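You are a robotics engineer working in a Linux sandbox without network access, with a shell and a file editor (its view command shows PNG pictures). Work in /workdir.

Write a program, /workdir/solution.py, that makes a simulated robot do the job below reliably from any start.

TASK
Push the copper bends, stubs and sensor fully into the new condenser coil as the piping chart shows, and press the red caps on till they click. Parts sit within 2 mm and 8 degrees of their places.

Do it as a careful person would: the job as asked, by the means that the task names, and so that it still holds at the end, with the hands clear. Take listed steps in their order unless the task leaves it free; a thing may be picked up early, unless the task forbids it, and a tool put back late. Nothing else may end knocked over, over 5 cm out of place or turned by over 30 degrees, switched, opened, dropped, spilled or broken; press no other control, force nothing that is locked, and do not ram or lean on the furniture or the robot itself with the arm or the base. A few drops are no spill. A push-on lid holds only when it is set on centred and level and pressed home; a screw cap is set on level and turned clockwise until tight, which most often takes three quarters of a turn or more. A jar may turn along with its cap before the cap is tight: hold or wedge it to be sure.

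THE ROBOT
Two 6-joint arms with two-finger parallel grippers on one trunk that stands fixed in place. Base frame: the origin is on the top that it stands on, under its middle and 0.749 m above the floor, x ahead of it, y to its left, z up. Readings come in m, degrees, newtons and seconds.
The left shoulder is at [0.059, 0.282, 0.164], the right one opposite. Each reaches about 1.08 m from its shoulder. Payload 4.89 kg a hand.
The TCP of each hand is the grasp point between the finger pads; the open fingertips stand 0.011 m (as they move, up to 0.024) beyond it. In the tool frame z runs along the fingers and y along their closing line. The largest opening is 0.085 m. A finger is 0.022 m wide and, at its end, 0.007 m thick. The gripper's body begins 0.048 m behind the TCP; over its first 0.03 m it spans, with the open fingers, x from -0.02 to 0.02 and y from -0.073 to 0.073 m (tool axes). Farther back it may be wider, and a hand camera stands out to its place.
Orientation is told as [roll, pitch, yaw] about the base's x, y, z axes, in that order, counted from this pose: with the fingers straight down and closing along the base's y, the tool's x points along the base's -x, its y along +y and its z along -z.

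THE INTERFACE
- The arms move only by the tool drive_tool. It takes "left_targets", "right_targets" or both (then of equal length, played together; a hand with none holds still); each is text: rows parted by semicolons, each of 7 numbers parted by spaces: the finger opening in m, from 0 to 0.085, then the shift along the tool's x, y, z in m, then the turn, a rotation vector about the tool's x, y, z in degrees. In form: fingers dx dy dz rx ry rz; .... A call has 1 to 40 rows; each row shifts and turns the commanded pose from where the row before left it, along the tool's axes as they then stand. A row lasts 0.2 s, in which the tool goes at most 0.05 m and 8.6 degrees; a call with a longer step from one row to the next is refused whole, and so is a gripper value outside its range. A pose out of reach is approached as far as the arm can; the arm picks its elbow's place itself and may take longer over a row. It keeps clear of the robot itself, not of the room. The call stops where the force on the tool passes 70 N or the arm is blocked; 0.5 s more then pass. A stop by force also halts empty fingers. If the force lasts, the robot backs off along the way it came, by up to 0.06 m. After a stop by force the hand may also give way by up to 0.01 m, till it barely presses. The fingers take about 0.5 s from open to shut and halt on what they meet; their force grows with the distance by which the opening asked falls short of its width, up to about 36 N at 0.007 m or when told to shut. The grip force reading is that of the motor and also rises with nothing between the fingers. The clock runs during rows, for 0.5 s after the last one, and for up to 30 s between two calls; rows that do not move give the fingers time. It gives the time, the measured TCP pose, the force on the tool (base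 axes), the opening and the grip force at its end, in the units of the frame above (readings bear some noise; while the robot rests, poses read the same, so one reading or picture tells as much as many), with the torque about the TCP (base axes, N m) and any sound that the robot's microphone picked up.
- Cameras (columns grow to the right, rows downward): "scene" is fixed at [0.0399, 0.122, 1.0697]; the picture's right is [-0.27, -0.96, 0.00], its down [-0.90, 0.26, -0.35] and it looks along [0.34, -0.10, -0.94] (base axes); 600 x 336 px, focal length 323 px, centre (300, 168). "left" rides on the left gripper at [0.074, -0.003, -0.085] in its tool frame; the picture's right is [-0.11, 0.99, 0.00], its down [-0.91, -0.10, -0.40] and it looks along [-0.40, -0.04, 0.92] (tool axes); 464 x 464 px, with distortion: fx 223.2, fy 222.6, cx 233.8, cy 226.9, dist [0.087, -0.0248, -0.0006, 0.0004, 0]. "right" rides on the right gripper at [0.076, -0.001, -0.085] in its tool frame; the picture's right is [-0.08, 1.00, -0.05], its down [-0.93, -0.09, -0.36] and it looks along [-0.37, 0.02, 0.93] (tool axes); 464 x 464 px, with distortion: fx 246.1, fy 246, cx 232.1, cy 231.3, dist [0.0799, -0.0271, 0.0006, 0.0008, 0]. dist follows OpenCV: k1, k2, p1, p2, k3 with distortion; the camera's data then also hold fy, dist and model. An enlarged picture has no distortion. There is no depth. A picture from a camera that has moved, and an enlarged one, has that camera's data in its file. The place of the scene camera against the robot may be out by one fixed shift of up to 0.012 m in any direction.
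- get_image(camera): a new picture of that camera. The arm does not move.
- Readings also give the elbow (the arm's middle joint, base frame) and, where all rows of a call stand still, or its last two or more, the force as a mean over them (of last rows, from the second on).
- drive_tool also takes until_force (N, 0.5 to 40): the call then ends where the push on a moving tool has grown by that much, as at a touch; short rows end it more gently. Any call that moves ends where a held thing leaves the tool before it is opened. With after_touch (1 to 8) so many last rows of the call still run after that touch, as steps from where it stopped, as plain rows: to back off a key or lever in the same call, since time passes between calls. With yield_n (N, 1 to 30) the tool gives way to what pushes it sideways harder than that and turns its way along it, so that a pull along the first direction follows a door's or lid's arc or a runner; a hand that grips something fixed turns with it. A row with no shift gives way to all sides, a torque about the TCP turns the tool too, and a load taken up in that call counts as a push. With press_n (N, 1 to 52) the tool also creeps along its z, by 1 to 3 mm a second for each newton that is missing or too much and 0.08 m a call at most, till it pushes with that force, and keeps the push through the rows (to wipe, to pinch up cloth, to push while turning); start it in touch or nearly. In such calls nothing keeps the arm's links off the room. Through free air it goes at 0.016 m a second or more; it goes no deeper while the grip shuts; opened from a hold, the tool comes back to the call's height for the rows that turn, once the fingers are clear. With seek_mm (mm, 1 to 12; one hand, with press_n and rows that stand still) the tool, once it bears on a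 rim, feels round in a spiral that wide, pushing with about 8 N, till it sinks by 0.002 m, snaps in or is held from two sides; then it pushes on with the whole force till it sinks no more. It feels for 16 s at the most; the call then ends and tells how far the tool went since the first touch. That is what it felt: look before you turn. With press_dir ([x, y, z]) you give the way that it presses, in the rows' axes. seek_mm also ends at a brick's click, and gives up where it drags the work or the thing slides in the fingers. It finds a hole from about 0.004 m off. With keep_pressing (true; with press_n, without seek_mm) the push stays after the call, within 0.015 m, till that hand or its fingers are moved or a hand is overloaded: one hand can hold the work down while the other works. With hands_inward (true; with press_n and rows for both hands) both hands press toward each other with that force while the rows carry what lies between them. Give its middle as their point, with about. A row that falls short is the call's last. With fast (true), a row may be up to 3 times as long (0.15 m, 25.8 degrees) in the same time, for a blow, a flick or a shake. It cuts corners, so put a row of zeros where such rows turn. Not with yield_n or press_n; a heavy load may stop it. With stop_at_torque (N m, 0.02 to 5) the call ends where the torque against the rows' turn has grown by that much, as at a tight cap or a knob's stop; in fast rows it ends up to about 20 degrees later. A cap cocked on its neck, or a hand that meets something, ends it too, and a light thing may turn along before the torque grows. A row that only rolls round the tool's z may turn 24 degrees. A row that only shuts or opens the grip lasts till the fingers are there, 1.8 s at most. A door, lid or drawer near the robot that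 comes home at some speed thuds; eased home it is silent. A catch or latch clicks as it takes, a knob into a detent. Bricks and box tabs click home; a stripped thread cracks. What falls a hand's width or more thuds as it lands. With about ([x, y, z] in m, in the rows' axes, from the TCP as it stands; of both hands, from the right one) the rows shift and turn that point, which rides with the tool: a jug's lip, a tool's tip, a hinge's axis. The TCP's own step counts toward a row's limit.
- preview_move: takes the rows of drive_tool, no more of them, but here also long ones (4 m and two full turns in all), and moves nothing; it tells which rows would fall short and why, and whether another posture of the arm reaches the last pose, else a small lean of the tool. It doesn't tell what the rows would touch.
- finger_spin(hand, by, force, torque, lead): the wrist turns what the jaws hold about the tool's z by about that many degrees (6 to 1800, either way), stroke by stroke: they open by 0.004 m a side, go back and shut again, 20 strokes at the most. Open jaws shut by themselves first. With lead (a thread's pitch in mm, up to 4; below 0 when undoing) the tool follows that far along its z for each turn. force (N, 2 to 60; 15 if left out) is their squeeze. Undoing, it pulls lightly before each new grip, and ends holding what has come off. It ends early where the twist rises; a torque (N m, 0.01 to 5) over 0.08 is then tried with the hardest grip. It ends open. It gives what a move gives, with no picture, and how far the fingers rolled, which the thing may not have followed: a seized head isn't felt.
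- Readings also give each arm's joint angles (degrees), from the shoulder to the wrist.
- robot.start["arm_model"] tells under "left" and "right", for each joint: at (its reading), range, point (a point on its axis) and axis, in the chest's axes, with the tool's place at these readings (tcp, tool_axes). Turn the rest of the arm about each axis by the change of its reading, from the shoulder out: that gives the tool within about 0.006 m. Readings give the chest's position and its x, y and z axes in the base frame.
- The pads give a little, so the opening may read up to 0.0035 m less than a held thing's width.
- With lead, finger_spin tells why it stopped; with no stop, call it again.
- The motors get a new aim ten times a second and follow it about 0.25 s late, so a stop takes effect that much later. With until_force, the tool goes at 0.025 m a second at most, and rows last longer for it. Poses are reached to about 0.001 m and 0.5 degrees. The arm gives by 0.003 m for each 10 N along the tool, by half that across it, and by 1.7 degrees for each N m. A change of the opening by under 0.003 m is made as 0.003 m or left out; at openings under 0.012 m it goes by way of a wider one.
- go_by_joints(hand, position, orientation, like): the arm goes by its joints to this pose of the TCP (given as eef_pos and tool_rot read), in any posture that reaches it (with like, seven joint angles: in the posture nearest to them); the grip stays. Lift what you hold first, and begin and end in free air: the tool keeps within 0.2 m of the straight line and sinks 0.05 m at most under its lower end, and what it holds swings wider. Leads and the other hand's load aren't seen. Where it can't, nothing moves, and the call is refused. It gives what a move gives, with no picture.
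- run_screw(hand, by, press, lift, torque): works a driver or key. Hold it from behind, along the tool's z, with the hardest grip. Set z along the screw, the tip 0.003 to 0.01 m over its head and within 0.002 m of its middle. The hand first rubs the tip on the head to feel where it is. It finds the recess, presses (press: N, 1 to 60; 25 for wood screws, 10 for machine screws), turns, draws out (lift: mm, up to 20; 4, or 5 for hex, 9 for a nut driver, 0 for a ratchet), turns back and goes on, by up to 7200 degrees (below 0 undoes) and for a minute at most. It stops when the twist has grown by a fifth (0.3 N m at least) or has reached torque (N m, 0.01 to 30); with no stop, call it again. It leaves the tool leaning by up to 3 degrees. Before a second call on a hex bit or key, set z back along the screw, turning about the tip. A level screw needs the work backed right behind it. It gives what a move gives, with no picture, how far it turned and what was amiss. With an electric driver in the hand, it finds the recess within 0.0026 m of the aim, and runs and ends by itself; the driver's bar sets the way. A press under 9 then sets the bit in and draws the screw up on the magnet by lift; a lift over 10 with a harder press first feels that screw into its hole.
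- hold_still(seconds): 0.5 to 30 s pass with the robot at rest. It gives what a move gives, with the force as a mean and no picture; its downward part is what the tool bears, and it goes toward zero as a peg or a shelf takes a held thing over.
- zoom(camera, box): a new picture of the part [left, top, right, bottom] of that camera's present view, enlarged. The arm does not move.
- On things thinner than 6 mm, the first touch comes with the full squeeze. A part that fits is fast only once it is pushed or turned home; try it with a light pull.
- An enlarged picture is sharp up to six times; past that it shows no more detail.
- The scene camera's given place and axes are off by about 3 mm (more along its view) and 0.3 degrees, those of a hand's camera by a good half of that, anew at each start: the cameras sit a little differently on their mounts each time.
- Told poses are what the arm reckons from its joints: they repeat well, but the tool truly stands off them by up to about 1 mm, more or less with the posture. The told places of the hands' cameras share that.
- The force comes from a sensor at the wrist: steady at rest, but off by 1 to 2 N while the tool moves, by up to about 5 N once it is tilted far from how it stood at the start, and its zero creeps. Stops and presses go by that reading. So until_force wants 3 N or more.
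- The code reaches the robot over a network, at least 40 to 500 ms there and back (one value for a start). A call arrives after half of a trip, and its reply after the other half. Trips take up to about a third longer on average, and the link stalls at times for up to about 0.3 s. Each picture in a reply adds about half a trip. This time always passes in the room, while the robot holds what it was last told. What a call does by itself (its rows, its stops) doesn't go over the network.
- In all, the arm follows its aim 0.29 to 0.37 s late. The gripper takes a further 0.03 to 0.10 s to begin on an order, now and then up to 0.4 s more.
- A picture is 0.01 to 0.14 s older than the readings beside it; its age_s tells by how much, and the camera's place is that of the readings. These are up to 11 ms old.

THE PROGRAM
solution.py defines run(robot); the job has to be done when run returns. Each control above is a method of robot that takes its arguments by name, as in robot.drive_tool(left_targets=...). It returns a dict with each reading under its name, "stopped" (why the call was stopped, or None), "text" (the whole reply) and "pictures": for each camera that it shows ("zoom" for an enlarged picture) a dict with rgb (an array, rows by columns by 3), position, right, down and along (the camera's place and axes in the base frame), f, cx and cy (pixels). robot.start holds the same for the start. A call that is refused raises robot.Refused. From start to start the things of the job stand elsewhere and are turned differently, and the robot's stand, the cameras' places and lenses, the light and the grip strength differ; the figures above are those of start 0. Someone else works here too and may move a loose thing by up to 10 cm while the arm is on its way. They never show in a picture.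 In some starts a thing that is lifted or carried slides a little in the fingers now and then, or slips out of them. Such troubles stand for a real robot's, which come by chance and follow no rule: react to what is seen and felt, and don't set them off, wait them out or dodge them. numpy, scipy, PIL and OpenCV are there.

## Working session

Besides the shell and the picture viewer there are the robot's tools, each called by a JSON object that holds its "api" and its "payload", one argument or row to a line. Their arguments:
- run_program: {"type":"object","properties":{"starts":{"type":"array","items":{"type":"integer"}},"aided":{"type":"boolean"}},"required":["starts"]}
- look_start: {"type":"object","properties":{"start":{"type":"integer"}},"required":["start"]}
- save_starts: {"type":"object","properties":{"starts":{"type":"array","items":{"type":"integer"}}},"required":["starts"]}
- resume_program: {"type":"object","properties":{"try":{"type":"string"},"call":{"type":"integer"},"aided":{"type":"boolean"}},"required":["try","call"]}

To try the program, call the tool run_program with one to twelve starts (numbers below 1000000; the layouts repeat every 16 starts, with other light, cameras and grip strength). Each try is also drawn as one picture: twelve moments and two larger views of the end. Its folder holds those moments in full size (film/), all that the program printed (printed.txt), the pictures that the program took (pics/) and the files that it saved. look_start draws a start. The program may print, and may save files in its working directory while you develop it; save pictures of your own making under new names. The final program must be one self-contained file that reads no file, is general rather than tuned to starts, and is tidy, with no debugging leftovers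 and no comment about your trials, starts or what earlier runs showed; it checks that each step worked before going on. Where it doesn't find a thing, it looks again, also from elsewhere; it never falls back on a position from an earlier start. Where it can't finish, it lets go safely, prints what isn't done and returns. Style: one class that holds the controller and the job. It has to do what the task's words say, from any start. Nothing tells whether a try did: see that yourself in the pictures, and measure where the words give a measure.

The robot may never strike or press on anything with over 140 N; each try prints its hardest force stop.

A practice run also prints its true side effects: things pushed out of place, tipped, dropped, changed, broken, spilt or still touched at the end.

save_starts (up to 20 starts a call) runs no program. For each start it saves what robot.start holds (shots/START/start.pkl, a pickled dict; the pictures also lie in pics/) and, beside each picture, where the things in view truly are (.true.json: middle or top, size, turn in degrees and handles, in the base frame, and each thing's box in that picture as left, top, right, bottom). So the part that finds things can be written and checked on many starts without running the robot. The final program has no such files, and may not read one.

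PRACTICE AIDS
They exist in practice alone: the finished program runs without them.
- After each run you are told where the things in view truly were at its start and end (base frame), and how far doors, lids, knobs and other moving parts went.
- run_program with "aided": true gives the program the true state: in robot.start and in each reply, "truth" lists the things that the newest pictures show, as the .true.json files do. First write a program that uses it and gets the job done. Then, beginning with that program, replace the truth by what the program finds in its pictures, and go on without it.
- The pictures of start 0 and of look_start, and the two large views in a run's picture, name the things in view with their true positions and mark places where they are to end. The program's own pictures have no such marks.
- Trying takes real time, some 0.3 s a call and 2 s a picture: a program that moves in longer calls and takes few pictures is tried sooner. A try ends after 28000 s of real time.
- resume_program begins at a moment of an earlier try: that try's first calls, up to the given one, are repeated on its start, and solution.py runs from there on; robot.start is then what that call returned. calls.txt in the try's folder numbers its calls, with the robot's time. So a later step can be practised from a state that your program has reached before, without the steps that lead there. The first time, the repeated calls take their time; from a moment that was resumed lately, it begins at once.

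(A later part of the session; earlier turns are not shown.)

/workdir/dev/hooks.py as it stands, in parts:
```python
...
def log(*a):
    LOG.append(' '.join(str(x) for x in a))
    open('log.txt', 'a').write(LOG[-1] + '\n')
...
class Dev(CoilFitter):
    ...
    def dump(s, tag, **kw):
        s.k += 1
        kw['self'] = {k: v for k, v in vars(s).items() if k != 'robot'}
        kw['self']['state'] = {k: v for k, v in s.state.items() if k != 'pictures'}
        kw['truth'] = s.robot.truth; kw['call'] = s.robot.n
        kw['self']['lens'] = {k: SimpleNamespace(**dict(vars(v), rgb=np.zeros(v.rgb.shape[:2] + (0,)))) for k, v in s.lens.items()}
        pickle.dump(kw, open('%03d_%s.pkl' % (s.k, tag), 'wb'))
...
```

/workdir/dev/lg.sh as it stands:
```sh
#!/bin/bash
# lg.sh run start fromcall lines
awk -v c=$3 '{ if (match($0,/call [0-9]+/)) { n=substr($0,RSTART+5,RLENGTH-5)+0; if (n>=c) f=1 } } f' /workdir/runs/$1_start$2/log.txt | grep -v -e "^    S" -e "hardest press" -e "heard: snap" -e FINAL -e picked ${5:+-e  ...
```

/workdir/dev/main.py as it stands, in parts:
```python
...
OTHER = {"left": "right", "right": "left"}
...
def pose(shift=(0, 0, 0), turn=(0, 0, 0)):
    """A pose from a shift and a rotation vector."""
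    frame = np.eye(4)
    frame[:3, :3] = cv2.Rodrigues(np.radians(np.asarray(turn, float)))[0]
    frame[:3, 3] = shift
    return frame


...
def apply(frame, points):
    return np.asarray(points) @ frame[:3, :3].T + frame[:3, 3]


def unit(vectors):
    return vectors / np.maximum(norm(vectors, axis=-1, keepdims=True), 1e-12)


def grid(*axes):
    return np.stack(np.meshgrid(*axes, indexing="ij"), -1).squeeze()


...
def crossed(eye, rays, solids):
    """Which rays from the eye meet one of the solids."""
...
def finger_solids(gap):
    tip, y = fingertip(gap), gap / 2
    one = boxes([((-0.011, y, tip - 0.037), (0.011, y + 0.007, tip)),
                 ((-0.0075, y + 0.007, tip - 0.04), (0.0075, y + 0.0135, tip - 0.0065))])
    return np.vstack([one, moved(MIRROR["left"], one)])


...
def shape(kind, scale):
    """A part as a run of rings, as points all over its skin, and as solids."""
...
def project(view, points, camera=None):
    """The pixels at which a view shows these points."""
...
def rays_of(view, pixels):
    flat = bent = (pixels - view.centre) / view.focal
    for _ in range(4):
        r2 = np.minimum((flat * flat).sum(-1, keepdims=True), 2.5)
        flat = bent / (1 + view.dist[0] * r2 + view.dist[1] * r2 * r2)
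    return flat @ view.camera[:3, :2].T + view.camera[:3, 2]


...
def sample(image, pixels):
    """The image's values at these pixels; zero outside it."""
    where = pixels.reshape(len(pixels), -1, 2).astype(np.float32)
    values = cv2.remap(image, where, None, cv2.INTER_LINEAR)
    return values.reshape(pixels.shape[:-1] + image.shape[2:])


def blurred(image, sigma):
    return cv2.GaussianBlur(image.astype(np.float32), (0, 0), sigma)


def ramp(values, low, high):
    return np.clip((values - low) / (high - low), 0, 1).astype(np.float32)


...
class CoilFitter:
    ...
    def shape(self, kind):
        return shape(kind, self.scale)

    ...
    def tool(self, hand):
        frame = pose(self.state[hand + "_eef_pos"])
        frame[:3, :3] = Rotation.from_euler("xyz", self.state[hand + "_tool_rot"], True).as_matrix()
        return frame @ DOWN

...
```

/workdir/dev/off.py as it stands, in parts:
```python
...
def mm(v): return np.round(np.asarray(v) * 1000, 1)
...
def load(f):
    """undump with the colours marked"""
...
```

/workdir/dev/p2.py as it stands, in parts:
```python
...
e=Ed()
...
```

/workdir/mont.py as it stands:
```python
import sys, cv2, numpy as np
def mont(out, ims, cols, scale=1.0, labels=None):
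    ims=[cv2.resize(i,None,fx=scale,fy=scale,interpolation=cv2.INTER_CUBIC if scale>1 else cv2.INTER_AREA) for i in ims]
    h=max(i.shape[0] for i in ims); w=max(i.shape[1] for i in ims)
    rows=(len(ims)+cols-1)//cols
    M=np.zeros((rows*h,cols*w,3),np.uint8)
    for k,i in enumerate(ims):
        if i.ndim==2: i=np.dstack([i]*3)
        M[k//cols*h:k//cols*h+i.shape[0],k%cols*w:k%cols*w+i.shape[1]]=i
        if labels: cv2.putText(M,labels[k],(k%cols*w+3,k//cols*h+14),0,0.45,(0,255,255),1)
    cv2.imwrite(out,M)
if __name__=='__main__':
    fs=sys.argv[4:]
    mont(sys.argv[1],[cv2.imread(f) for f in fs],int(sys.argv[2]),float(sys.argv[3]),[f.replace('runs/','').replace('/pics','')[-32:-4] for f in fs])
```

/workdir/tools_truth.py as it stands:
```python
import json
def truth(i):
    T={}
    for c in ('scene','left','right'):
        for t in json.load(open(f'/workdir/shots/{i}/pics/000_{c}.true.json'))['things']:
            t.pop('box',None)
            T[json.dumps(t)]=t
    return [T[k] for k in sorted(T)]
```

View /workdir/pics/a.png

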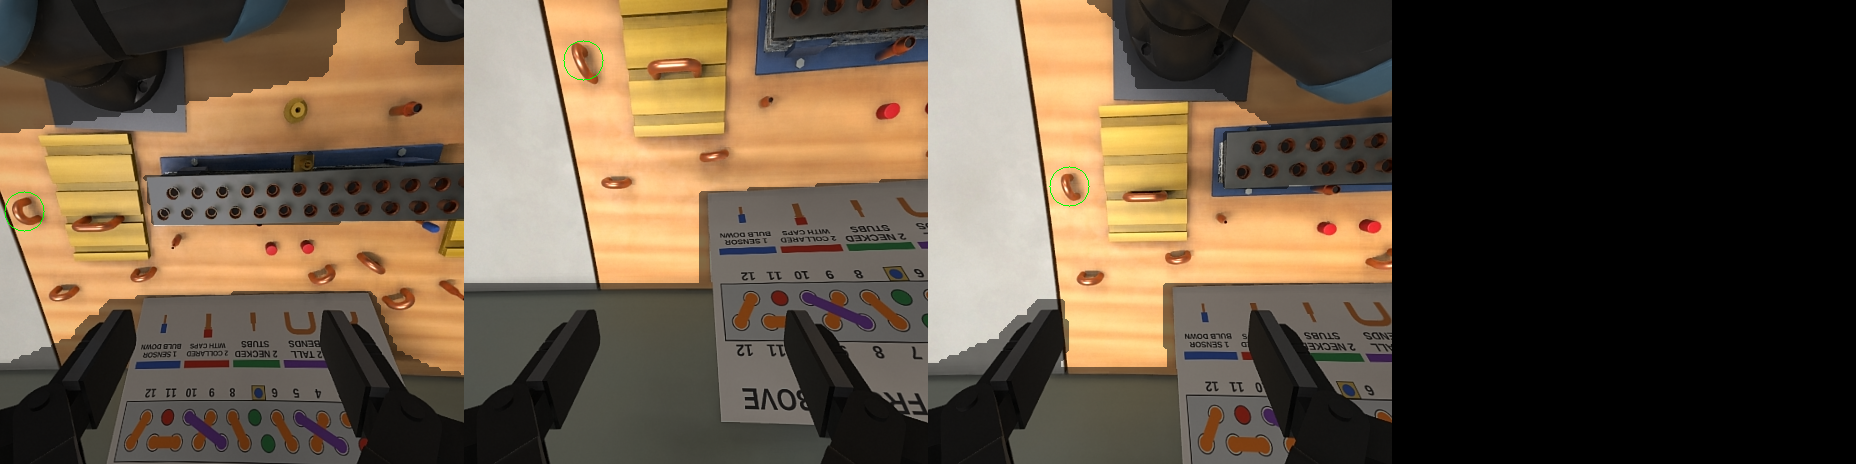

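```bash
cd /workdir/dev && cat > votes.py <<'E'
from off import *
ims=[]
for a in sys.argv[1:]:
    run,s,k=a.split(':'); f=sorted(glob.glob(f'../runs/{int(run):03d}_start{s}/*_survey.pkl'))[int(k)]; c,d=load(f); views=d['views']; print(c.wood)
    space = apply(c.work, grid(np.arange(-0.33, 0.385, 0.003), np.arange(-0.62, 0.6, 0.003),(0.008, 0.018, 0.03, 0.042, 0.054)))
    pixels = [project(view, space) for view in views]
    count = np.maximum(sum(sample(view.seen, where) for view, where in zip(views, pixels)), 1.4)
    votes = sum(sample(np.maximum(view.warm, view.blue) * view.seen, where) for view, where in zip(views, pixels))
    m=(votes/count).max(2); im=(np.dstack([m*(m<=.6),m*(m<=.6),m])*255).astype(np.uint8)
    im=cv2.resize(im,(812,464),interpolation=cv2.INTER_NEAREST)
    ims.append(np.hstack([im]+[(np.dstack([v.blue,v.warm,v.red*v.warm])*200+(1-v.seen[...,None])*55).astype(np.uint8) for v in views[-2:]]))
cv2.imwrite('/workdir/pics/a.png',np.vstack(ims))
E
python3 votes.py 17:30:0 17:30:1
```

```text
{('right', 'zoom'): np.float32(0.2699356), ('right', 'whole'): np.float32(0.31017303), ('left', 'zoom'): np.float32(0.29109383), ('left', 'whole'): np.float32(0.28089285)}
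{('right', 'zoom'): np.float32(0.2699356), ('right', 'whole'): np.float32(0.31017303), ('left', 'zoom'): np.float32(0.29109383), ('left', 'whole'): np.float32(0.28089285)}
```

View /workdir/pics/a.png

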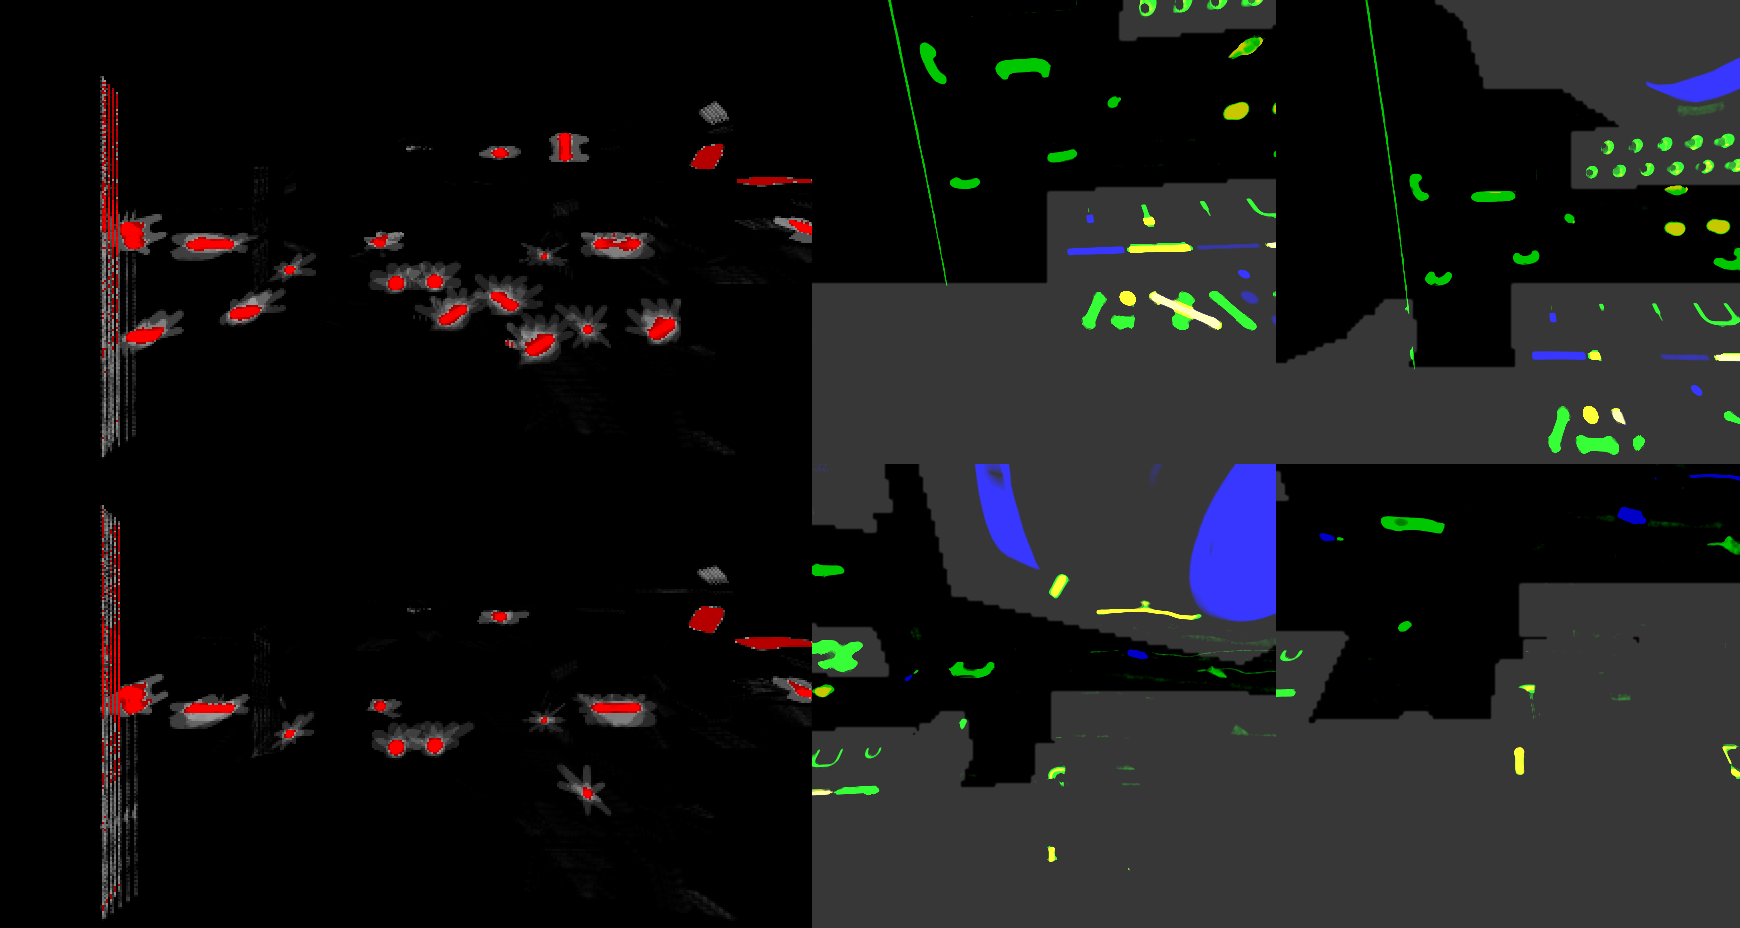

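```bash
cd /workdir/dev && ./lg.sh 017 32 76 22; echo ...; ./lg.sh 017 32 342 20;  echo ...; ./lg.sh 017 35 655 12; grep -h "^coil" ../runs/017_start32/log.txt
```

```text
survey 7 call 77 cpu 16.3
HANDLE short [479.3 373.7 9.2] call 77 t 111.9 cpu 20
 fit 8 2 q 0.95 short at [479.5 373.5 9.2] tilt 0.6 ERR [-0.5 -0.5 -0.8] truetilt 0 dyaw -0.2
 pick left w 12.0 cost -0.9 tooltilt 1 room 18.6 q [-12. 7. 134. 142. 90. 46.] call 81
 held 9 q 0.87 foot moved [-2.7 0.7 -0.4] [-0.6 -3.8 -0. ] short at [441.2 22.4 202.5] tilt 3.9 ERR [ 0.2 -0.6 -1.5] truetilt 4 dyaw 0.2
 insert front 1-back 1 tooltilt 4 room 13.3 call 92
 feel [ 0.7 0.2 -4.2] [-0.9, 0.2, 6.4]
 INSERT FAILED
 held 10 q 0.85 foot moved [ 0.2 0. -5.1] [-0. -2.9 -0. ] short at [440.1 23.3 207.8] tilt 6.6 ERR [ 0.1 0.3 -1.2] truetilt 7 dyaw -0.1
 insert front 1-back 1 tooltilt 7 room 7.9 call 100
 feel [ 0.8 -0.3 -0.5] [3.1, -1.0, 0.6]
 STOP call 111 stopped in row 2 (left hand): the force on the tool passed its limit at 70 N (the readings are from after the stop); the commanded pose
 press short left from [-0.3 -0.3 -0. ] to [-1.7 1.5 -0.1] [-0.3, -0.1, 4.6] 
HANDLE short [208.2 331.3 9.2] call 112 t 196.3 cpu 22
 fit 11 2 q 0.94 short at [207.6 331.6 8.7] tilt 0.1 ERR [-0.4 -0.4 -1.3] truetilt 0 dyaw -0.4
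 pick left w 12.0 cost 1.2 tooltilt 30 room 17.8 q [ 16. -12. 151. 116. 110. -39.] call 116
 held 12 q 0.86 foot moved [ 0.9 0.7 -0.3] [-0.7 0.1 -0.7] short at [444.4 25.9 204.5] tilt 30.2 ERR [-0.6 -0.1 -0.5] truetilt 30 dyaw -0.9
 insert front 4-back 4 tooltilt 30 room 9.2 call 126
 feel [-0. 0.1 0.4] [0.0, 0.0, 2.4]
 press short left from [ 0.4 0.3 -0. ] to [-1.1 1.2 -0.8] [-9.7, 5.4, 51.6] 
HANDLE short [539.7 282.5 9.2] call 140 t 243.6 cpu 24
 fit 13 2 q 0.93 short at [540.2 282.1 8.6] tilt 0.4 ERR [-0.8 -0.9 -1.4] truetilt 0 dyaw -0.1
...
 pick right w 12.0 cost -0.4 tooltilt 0 room 24.4 q [ -7. -14. 148. 134. 90. -95.] call 343
 held 28 q 0.94 foot moved [-0.8 -3.8 -1.5] [ 0.9 -0. 0.6] tall at [439.2 -59. 194. ] tilt 0.8 ERR [ 3.2 -3. 0. ] truetilt 0 dyaw 0.0
 insert front 10-back 8 tooltilt 1 room 4.9 call 355
 feel [0.7 0.4 8.7] [0.3, -0.2, 1.1]
 feel [1.1 0.2 8.6] [0.6, -0.1, 1.8]
 STOP call 360 stopped in row 3 (right hand): it sank and bears again, or is held from two sides; the commanded pose is now the measured one
 NOTE call 360 t 660.9 ['the right tool went since the first touch: [-0.0022, 0.0017, -0.011]']
 feel [-1.7 2.2 -2.4] [-1.6, -2.3, 10.8]
 press tall right from [-0.3 -0.2 0.5] to [ 0.5 -0.7 0.1] [-1.9, 3.4, 51.6] 
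HANDLE necked [ 365.1 -395.8 17. ] call 372 t 679.1 cpu 38
 fit 29 2 q 0.79 necked at [ 365.5 -396.2 12.7] tilt 1.1 ERR [-0.5 -0.2 -1.3] truetilt 0
 pick right w 6.3 cost -1.2 tooltilt 1 room 15.4 q [-20. -11. 149. 138. 91. -24.] call 376
 held 30 q 0.91 foot moved [-3.4 -2. -1.7] [ 1.8 -1.9 0. ] necked at [439.3 -59.3 198.8] tilt 2.6 ERR [ 1.3 -2.3 0.8] truetilt 1
 insert front 7 tooltilt 3 room 8.3 call 386
 feel [0.3 0.5 8.9] [-0.1, 0.1, 0.9]
 feel [0.4 0.5 8.9] [-0.6, 0.1, 1.3]
 STOP call 391 stopped in row 3 (right hand): it sank and bears again, or is held from two sides; the commanded pose is now the measured one
 NOTE call 391 t 721.1 ['the right tool went since the first touch: [0.0, -0.0028, -0.0089]']
 feel [ 0.6 -2.2 0.2] [-0.7, -0.5, 1.6]
 press necked right from [0.7 0.7 1.2] to [ 0.5 -0. 0.6] [-3.0, 2.3, 50.5] 
...
 pick left w 6.4 cost -0.2 tooltilt 0 room 19.9 q [ 9. -10. 148. 138. 90. 15.] call 659
 held 62 q 0.83 foot moved [-2.1 1.7 -0.3] [-1.6 -0.6 -0. ] necked at [ 456.7 -127. 197.9] tilt 1.9 ERR [ 0.7 2. -0.1] truetilt 0
 insert back 6 tooltilt 2 room 5.7 call 670
 feel [-0.4 -0.4 8.8] [0.1, -0.2, 0.4]
 feel [-0.2 -0.6 8.8] [0.0, 0.1, 0.5]
 STOP call 675 stopped in row 3 (left hand): it sank and bears again, or is held from two sides; the commanded pose is now the measured one
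 NOTE call 675 t 1379.0 ['the left tool went since the first touch: [0.0029, 0.0051, -0.0086]']
 feel [3.2 4.1 0. ] [-2.1, 2.7, 15.2]
 press necked left from [-0.3 0.1 0.7] to [-0.5 0.8 -0. ] [-1.0, -2.1, 50.9] 
HANDLE sensor [496.9 -91.6 14.2] call 688 t 1400.0 cpu 179
 fit 63 2 q 0.80 sensor at [496.5 -91. 14.5] tilt 1.7 ERR [0.5 1. 0.5] truetilt 0
 pick right w 11.6 cost -0.1 tooltilt 2 room 29.9 q [ 22. 20. 115. 136. 89. 21.] call 694
coil [ 0.3214 -0.0105  0.0833 -1.8672  1.0041] [ 0.   0.1 -0.4] [ 0.0014 -0.0683 -0.025 ] None
coil [ 0.3194 -0.0125  0.0842 -1.9321  1.0021] [-0.8 -1.4 -0.5] [ 0.0417 -0.196  -0.0208] None
coil [ 0.3194 -0.0125  0.0863 -1.921   1.0021] [-0.7 -0.7 -2.5] [ 0.0447 -0.1967 -0.0325] 0.08628571608492266
coil [ 0.3184 -0.0126  0.0849 -1.9154  1.0011] [-0.3 -1.3 -0.5] [ 0.0317 -0.065  -0.079 ] None
coil [ 0.3184 -0.0126  0.0861 -1.9237  1.0011] [-0.3 -0.9 -1.6] [ 0.0309 -0.0718 -0.0762] 0.08608571608492266
```

```bash
cd /workdir/dev && python3 - <<'E'
import re,glob,numpy as np
for f in sorted(glob.glob('../runs/01[4-7]*/log.txt')):
    o=[];n=0
    for l in open(f):
        m=re.search(r'held (\d+) q (\S+) foot moved \[([^\]]*)\].*\] (\w+) at .*ERR \[([^\]]*)\]',l)
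        if m:
            n+=1; e=np.array(m[5].split(),float); fm=np.array(m[3].split(),float)
            if np.hypot(*e[:2])>1.9 or abs(fm[1])>1.7: o.append(f"{m[1]}:{m[4]} y{fm[1]} e{e}")
    if o: print(f[8:19],n,' | '.join(o))
E
CROP=.11 python3 show.py 17:32:28 17:32:30 17:35:62
```

```text
014_start13 18 23:short y0.0 e[-11.4   8.4  12.5]
014_start14 15 9:short y0.0 e[-19.1  10.6  12.4]
014_start17 27 11:short y0.0 e[ 19.3 -11.1   5. ] | 63:sensor y0.1 e[1.3 1.4 0.3]
014_start20 23 21:short y-2.2 e[ 0.7 -1.3  0.8] | 65:necked y0.3 e[2.1 1.8 0.8] | 69:sensor y-0.3 e[1.4 1.3 0.9]
014_start21 27 36:short y-1.9 e[ 0.7 -0.7 -2.3] | 52:tall y-1.9 e[ 0.2 -1.5 -2.1]
015_start14 21 50:collared y1.5 e[ 1.2  1.8 -0.2] | 52:sensor y-0.8 e[-0.2  1.9  1.2] | 69:cap y0.1 e[ 2.6 -1.2  0.3]
015_start20 23 34:tall y-2.6 e[ 0.8 -0.8 -0.2] | 75:sensor y-0.1 e[1.8 1.4 0.2]
015_start21 10 15:short y2.0 e[ 1.   0.8 -2.8]
016_start19 21 38:short y2.7 e[2.7 0.7 1.3] | 60:necked y2.8 e[0.9 2.5 1. ]
016_start28 23 41:tall y-2.2 e[ 1.2 -0.9  0. ]
017_start30 16 19:short y-0.4 e[ 1.7  1.2 -0.5] | 21:short y-0.3 e[ 2.2  0.4 -0.2] | 46:tall y0.0 e[ 2.2  1.3 -0.2] | 54:necked y0.1 e[ 2.  -0.4 -0.4] | 65:collared y0.2 e[ 1.9  1.6 -0.5] | 87:cap y0.1 e[2.1 0.2 0.6] | 89:cap y0.1 e[0.9 2.  0.2]
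017_start32 19 16:short y-0.0 e[ 1.6 -1.3  0.1] | 28:tall y-3.8 e[ 3.2 -3.   0. ] | 30:necked y-2.0 e[ 1.3 -2.3  0.8] | 48:cap y-0.3 e[2.4 0.  1.1] | 50:cap y-0.3 e[ 1.6 -1.7  0.9]
017_start35 18 62:necked y1.7 e[ 0.7  2.  -0.1]
017_start38 17 30:collared y1.9 e[1.3 3.2 0.4]
```

View /workdir/pics/a.png

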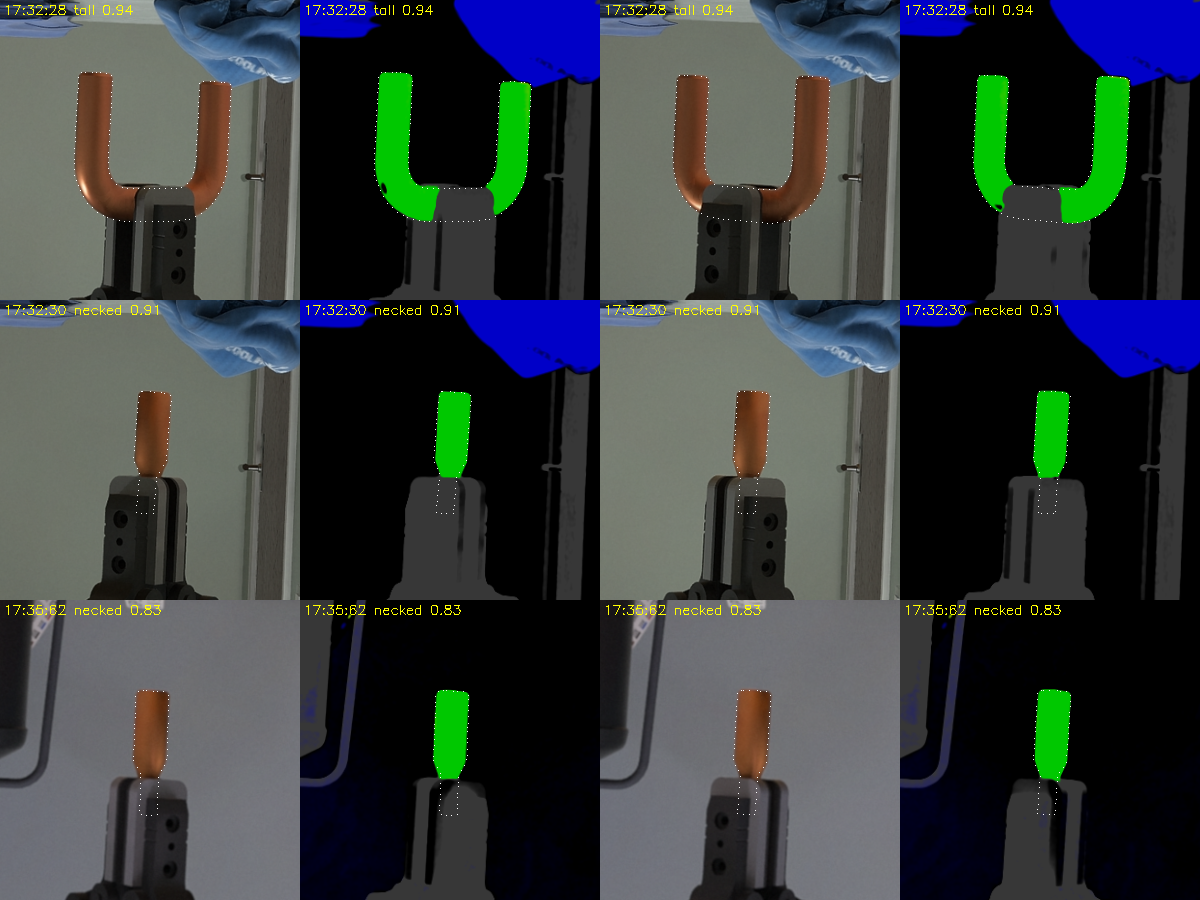

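```bash
cd /workdir/dev && cat > fing.py <<'E'
from off import *
ims=[]
for a in sys.argv[1:]:
    run,s,k=a.split(':'); f=glob.glob(f'/workdir/runs/{int(run):03d}_start{s}/{int(k):03d}_*.pkl')[0]; c,d=load(f); h=c.worker
    print(a,c.state[h+'_opening'],mm(c.held.pose[:3,3]),mm(d['result'].pose[:3,3]),[mm(v.camera[:3,3]) for v in d['views']], mm((inv(c.tool(h))@c.coil[h]@inv(c.coil[OTHER[h]])@c.tool(OTHER[h])@c.mount[OTHER[h]]@c.trim[OTHER[h]])[:3,3]))
    for v in d['views']:
        H,W=v.rgb.shape[:2]; px=grid(np.arange(H),np.arange(W))[...,::-1].astype(float)
        m=crossed(v.camera[:3,3],rays_of(v,px),finger_solids(c.state[h+'_opening'])).astype(np.uint8)
        im=np.clip(v.rgb[...,::-1]*1.6,0,255).astype(np.uint8); e=m-cv2.erode(m,np.ones((3,3)))>0; e[::2,::2]=0; e[1::2,1::2]=0; im[e]=(0,255,0)
        x,y=project(v,np.array([0,0,.015])).astype(int); ims.append(cv2.resize(im[max(y-130,0):y+130,x-130:x+130],(390,390)))
mont('/workdir/pics/a.png',ims,4)
E
python3 fing.py 17:32:28 17:32:30 17:35:62 17:38:30
```

```text
17:32:28 0.012 [ 0.7  0.1 64.6] [-0.  -3.7 63.2] [array([-257.5, -374.3,   42.9]), array([-266.6,  368. ,   41.7])] [-265.3  369.    41.7]
17:32:30 0.006 [-0.1  0.1 56.2] [-3.6 -1.8 54.5] [array([-264.7,  369.4,   42.2]), array([258.7, 374. ,  40.7])] [258.5 374.1  40.7]
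17:35:62 0.006 [-0.3  0.3 56.8] [-2.4  2.1 56.6] [array([-260.8, -371.8,   40.2]), array([ 261.9, -372.1,   39.3])] [ 261.9 -371.9   39.8]
17:38:30 0.012 [ 0.2  0.4 61.9] [-1.9  2.3 61.1] [array([-263.6, -369.7,   37.5]), array([ 259.5, -372.6,   39.2])] [ 259.1 -372.5   39.8]
```

View /workdir/pics/a.png

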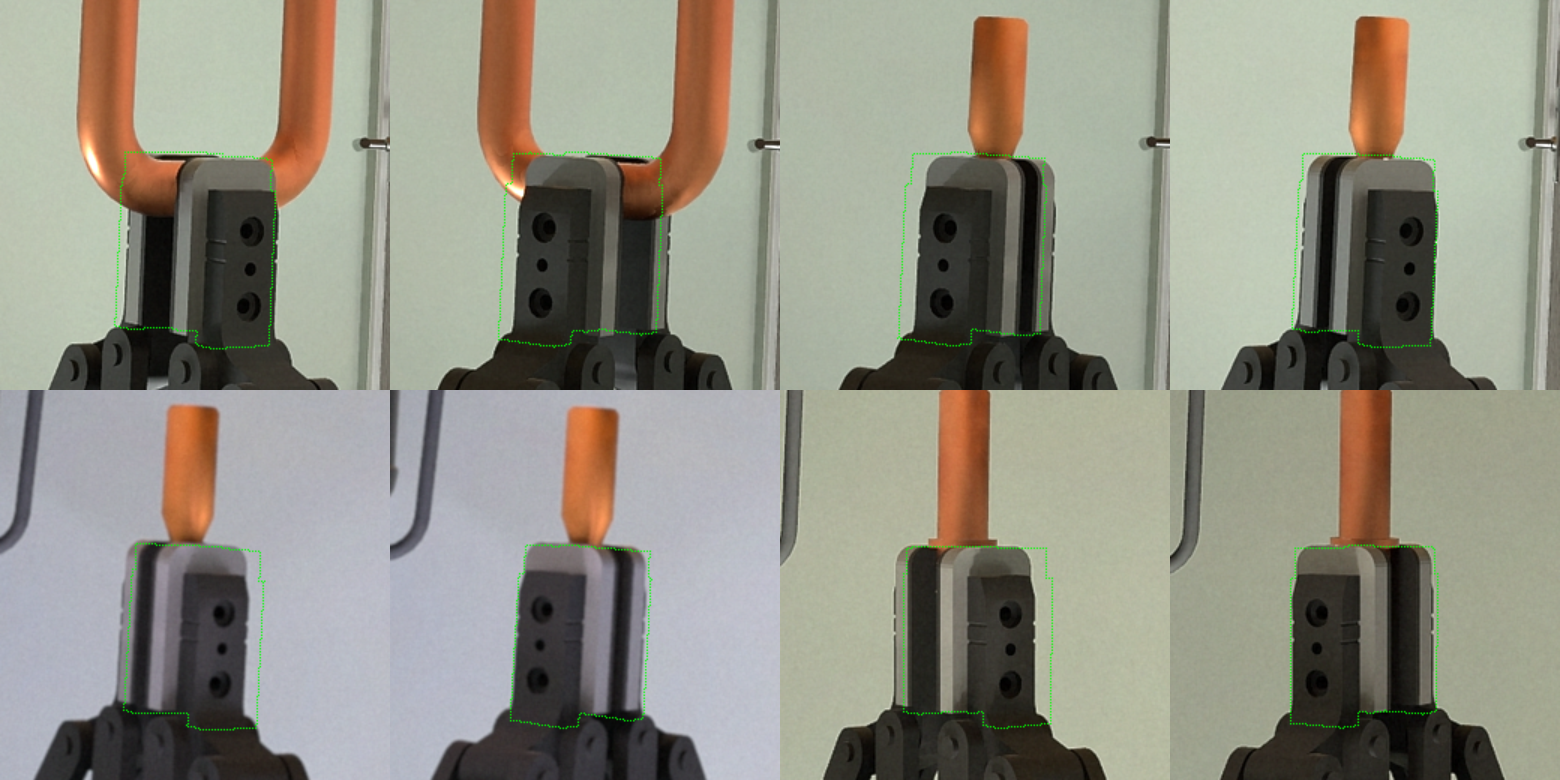

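```bash
cd /workdir/dev && cat > t11.py <<'E'
"""strips of the fingers in the kinematic frame"""
from off import *
from multiprocessing import Pool
def one(f):
    c,d=load(f); h=c.worker; v=d['views'][-1]
    if len(d['views'])<2: return None
    k=(inv(c.tool(h))@c.coil[h]@inv(c.coil[OTHER[h]])@c.tool(OTHER[h])@c.mount[OTHER[h]]@c.trim[OTHER[h]])[:3,3]
    v.camera[:3,3]=k
    eye, cells = v.camera[:3, 3], grid(np.arange(-25, 105), np.arange(-170, 171)) * 0.0003
    plane = cells @ np.array([[0, 0, 1], unit(np.cross(eye, [0, 0, 1]))]); S=finger_solids(c.state[h+'_opening'])
    F=np.array([crossed(eye, plane[:, 20:-20] - eye, S[i:i+1]) for i in range(4)]); px=project(v,plane)
    return dict(f=f,h=h,eye=eye,F=F,light=sample(v.light,px),col=sample(np.maximum(v.warm,v.blue),px),p70=np.percentile(v.light,70),show=c.tool(h)[:3,3])
if __name__=='__main__':
    R=[r for r in Pool(2).map(one,sorted(glob.glob('../runs/01[4-7]*/*_held.pkl'))) if r]; pickle.dump(R,open('/tmp/strips.pkl','wb')); print(len(R))
E
python3 t11.py; cat > t12.py <<'E'
from off import *
R=pickle.load(open('/tmp/strips.pkl','rb'))
def best(votes,T): return (blurred(cv2.matchTemplate(votes.astype(np.float32),T.astype(np.float32),cv2.TM_CCORR),1.5).argmax()-20)*.3
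def old(r,lo=.3,hi=.5,close=1):
    dark=cv2.morphologyEx(ramp(r['p70']-r['light'],lo,hi),cv2.MORPH_CLOSE,np.ones((1,close)))
    return best((2*dark-1)*(1-r['col']),2.*r['F'].any(0)-1)
def near(r,lo=.3,hi=.5,w=0):
    dark=ramp(r['p70']-r['light'],lo,hi); n=r['F'][1 if r['eye'][1]>0 else 3]; a=r['F'].any(0)
    return best((2*dark-1)*(1-r['col']),np.where(n,1,np.where(a,w,-1)))
Ms={'old':old,'close':lambda r:old(r,close=19),'close2':lambda r:old(r,.15,.35,19),'close3':lambda r:old(r,.1,.25,19),'low':lambda r:old(r,.1,.25),'near':near,'near.4':lambda r:near(r,w=.4),'nearlow':lambda r:near(r,.15,.35,.4),'nearlow0':lambda r:near(r,.15,.35),'nearwide':lambda r:near(r,.1,.6,.4)}
G={}
for i,r in enumerate(R): G.setdefault((r['f'][8:19],r['h']),[]).append(i)
sg=np.array([np.sign(r['eye'][0]*r['eye'][1]) for r in R])
for n,m in Ms.items():
    x=np.array([m(r) for r in R]); e=np.zeros(len(x)); meds=[]
    for g in G.values(): e[g]=x[g]-np.median(x[g]); meds.append(np.median(x[g]))
    print(n,'dev pct',np.percentile(abs(e),[50,90,97,99,100]).round(2),'n>1.2',(abs(e)>1.2).sum(),'side bias %.2f'%(x*sg).mean(),'medians',np.percentile(meds,[0,10,50,90,100]).round(1),[R[i]['f'][8:23] for i in np.argsort(-abs(e))[:3]])
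E
python3 t12.py
```

```text
712
old dev pct [0.15 0.6  0.75 1.47 6.6 ] n>1.2 8 side bias -0.05 medians [-1.2 -0.6  0.3  1.5  4.5] ['014_start14/009', '014_start13/023', '014_start17/011']
close dev pct [0.15 0.6  0.75 1.2  6.9 ] n>1.2 4 side bias -0.04 medians [-1.2 -0.6  0.3  1.5  4.5] ['014_start14/009', '014_start13/023', '014_start17/011']
close2 dev pct [0.15 0.45 0.6  1.17 6.9 ] n>1.2 6 side bias -0.00 medians [-1.2 -0.6  0.6  1.5  4.8] ['014_start14/009', '014_start13/023', '014_start17/011']
close3 dev pct [0.15 0.3  0.6  0.9  6.9 ] n>1.2 4 side bias 0.02 medians [-1.2 -0.4  0.6  1.5  4.8] ['014_start14/009', '014_start13/023', '014_start17/011']
low dev pct [0.15 0.3  0.6  0.9  6.9 ] n>1.2 3 side bias 0.01 medians [-1.2 -0.3  0.6  1.5  4.8] ['014_start14/009', '014_start13/023', '014_start17/011']
near dev pct [0.6  1.5  2.35 3.6  6.6 ] n>1.2 124 side bias 0.76 medians [-1.5 -0.8  0.6  1.5  4.8] ['014_start14/009', '014_start13/023', '014_start17/011']
near.4 dev pct [0.3 0.9 1.2 1.5 6.9] n>1.2 13 side bias 0.41 medians [-1.2 -0.8  0.6  1.5  4.5] ['014_start14/009', '014_start13/023', '014_start17/011']
nearlow dev pct [0.3  0.75 1.2  1.8  6.6 ] n>1.2 17 side bias 0.36 medians [-1.  -0.6  0.6  1.5  5.1] ['014_start14/009', '014_start13/023', '014_start17/011']
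nearlow0 dev pct [0.6  3.9  5.7  6.15 6.9 ] n>1.2 180 side bias 1.23 medians [-1.2 -0.8  0.6  2.6  6. ] ['017_start45/043', '017_start45/045', '014_start14/009']
nearwide dev pct [0.3  0.75 0.9  1.2  6.6 ] n>1.2 7 side bias 0.36 medians [-1.2 -0.6  0.6  1.5  4.8] ['014_start14/009', '014_start13/023', '014_start17/011']
```

```bash
cd /workdir/dev && cat >> t12.py <<'E'
x=np.array([old(r,.1,.25) for r in R])
for k,g in G.items():
    if abs(np.median(x[g]))>1.9: print(k,x[g].round(1),mm(R[g[0]]['show']))
E
python3 t12.py | tail -n +11; grep -h "^coil" ../runs/017_start30/log.txt ../runs/015_start14/log.txt; grep -h "  feel\|  press" ../runs/017_start30/log.txt | head -30 | cut -c1-100
```

```text
('014_start26', 'right') [4.8 4.8 4.8 4.5 4.5 4.5 4.2 4.2 4.5 4.2 4.2 4.5 4.5 4.5 4.2 4.5 4.8 4.5 4.8 4.5 4.5 4.8 4.8 4.8 4.8 4.8 4.8 4.5 4.8 4.8 4.5 4.8 4.5] [ 443.8 -194.5  234.6]
('015_start26', 'right') [4.8 4.8 4.5 4.5 4.5 4.5 4.8 5.4 5.1 4.8 5.1 4.8 4.8 5.1 4.8] [ 443.6 -194.3  235.2]
('017_start30', 'left') [1.8 2.1 1.8 2.1] [337.9 124.2 236.5]
coil [ 0.2354 -0.1611  0.0923  3.4293  1.01  ] [ 0.   0.  -0.1] [-0.0101  0.0148 -0.0468] None
coil [ 0.2348 -0.1611  0.0916  3.4238  1.0125] [ 1.4 -0.  -0.2] [ 0.0499 -0.2513 -0.2121] None
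coil [ 0.2348 -0.1611  0.0931  3.4223  1.0125] [ 1.3  0.5 -1.5] [ 0.0397 -0.2522 -0.2098] 0.09308571608492267
coil [ 0.2343 -0.1624  0.094   3.3241  1.0107] [-0.5 -2.1 -2.5] [ 0.0789 -0.0385 -0.008 ] None
coil [ 0.2343 -0.1624  0.0932  3.3063  1.0107] [-0.5 -2.5 -1.8] [ 0.0838 -0.0363  0.0074] 0.09318571608492265
coil [ 0.2332 -0.1618  0.0912  3.4889  1.0104] [ 0.   0.1 -0.1] [0.0135 0.1536 0.063 ] None
coil [ 0.2337 -0.1614  0.091   3.4252  1.009 ] [ 1.4 -0.2  0.2] [-0.1285 -0.1283  0.064 ] None
coil [ 0.2337 -0.1614  0.0925  3.4202  1.0088] [ 1.4  0.4 -1. ] [-0.1351 -0.1312  0.059 ] 0.09248571608492268
coil [ 0.2342 -0.162   0.0917  3.2752  1.0108] [-1.8 -1.  -1.6] [ 0.0664  0.0346 -0.0052] None
coil [ 0.2342 -0.162   0.0922  3.2806  1.0108] [-1.8 -0.9 -2. ] [ 0.0535  0.032  -0.0111] 0.09218571608492265
  feel [ 0.3  0.4 11.5] [-0.3, -0.4, 0.6]
  feel [ 0.1 -0.2  9.1] [0.2, -0.2, 0.7]
  feel [0.1 0.1 0.8] [0.8, -0.3, 1.1]
  press short left from [ 0.5 -0.8 -0.1] to [-0.2  0.6 -0.9] [-5.9, 0.8, 50.6] 
  feel [-0.2 -0.1  0.5] [0.0, -0.1, 0.4]
  press short left from [-0.2 -0.1 -0.2] to [-0.7  2.1 -0.8] [-5.9, 6.2, 49.7] 
  feel [-0.1 -0.2 -0. ] [0.0, -0.4, -0.1]
  press short left from [-0.2 -0.8 -0.1] to [-1.2  1.3 -0.6] [-5.3, 6.1, 49.8] 
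  feel [ 0.2 -0.6  1. ] [0.4, -1.4, 0.2]
  press short right from [ 0.1 -0.   0.5] to [-0.4 -0.4 -0.5] [-4.6, 1.9, 50.5] 
  feel [-0.4 -0.6  0.5] [-0.3, -2.1, 0.5]
  press short right from [ 1.4 -0.4  0.2] to [ 0.3 -1.2 -0.5] [-7.5, -0.3, 49.1] 
  feel [ 0.4 -0.   0.4] [0.0, -0.3, 0.2]
  press short right from [-0.1  0.1  0.1] to [-3.  -2.9 -0.2] [-0.1, -0.8, 2.5] 
  feel [0.6 0.  0.3] [0.1, -0.6, 0.8]
  press short right from [ 0. -0. -0.] to [-2.2 -2.5 -0.7] [-7.5, -1.6, 50.8] 
  feel [0.7 0.4 0.9] [0.1, -0.6, 0.2]
  press tall right from [0.5 0.2 0.8] to [ 0.4 -0.5  0.6] [-4.8, 5.6, 49.8] 
  feel [ 0.   0.1 -0.5] [0.3, -0.7, 0.8]
  press tall left from [0.6 0.1 0.2] to [ 0.1  1.2 -0.2] [-4.0, 1.2, 49.9] 
  feel [ 0.7 -0.   0.2] [0.0, -0.6, 0.5]
  press collared right from [-0.5  0.1  1.3] to [-0.8 -0.3  0.9] [-2.1, 4.0, 49.0] 
  feel [ 0.6 -0.2  0.2] [-0.1, -1.7, 0.7]
  press necked right from [ 0.  -0.2  1.1] to [ 0.3 -0.7  0.8] [-4.4, -0.3, 49.7] 
  feel [ 0.7 -0.2  0.8] [-0.5, -0.9, 1.1]
  press necked right from [-0.3  0.4  1.4] to [-0.  -0.5  0.8] [-5.2, 0.0, 52.2] 
  feel [-0.3  0.2 -0.2] [-0.8, -1.1, 1.7]
  press collared right from [0.1 0.8 0.9] to [-0.2  0.   0.6] [-2.9, 1.4, 49.5] 
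  feel [ 0.9 -0.  15.9] [0.3, -0.9, -3.4]
  feel [1.  0.4 1.2] [-0.7, -2.8, 13.7]
```

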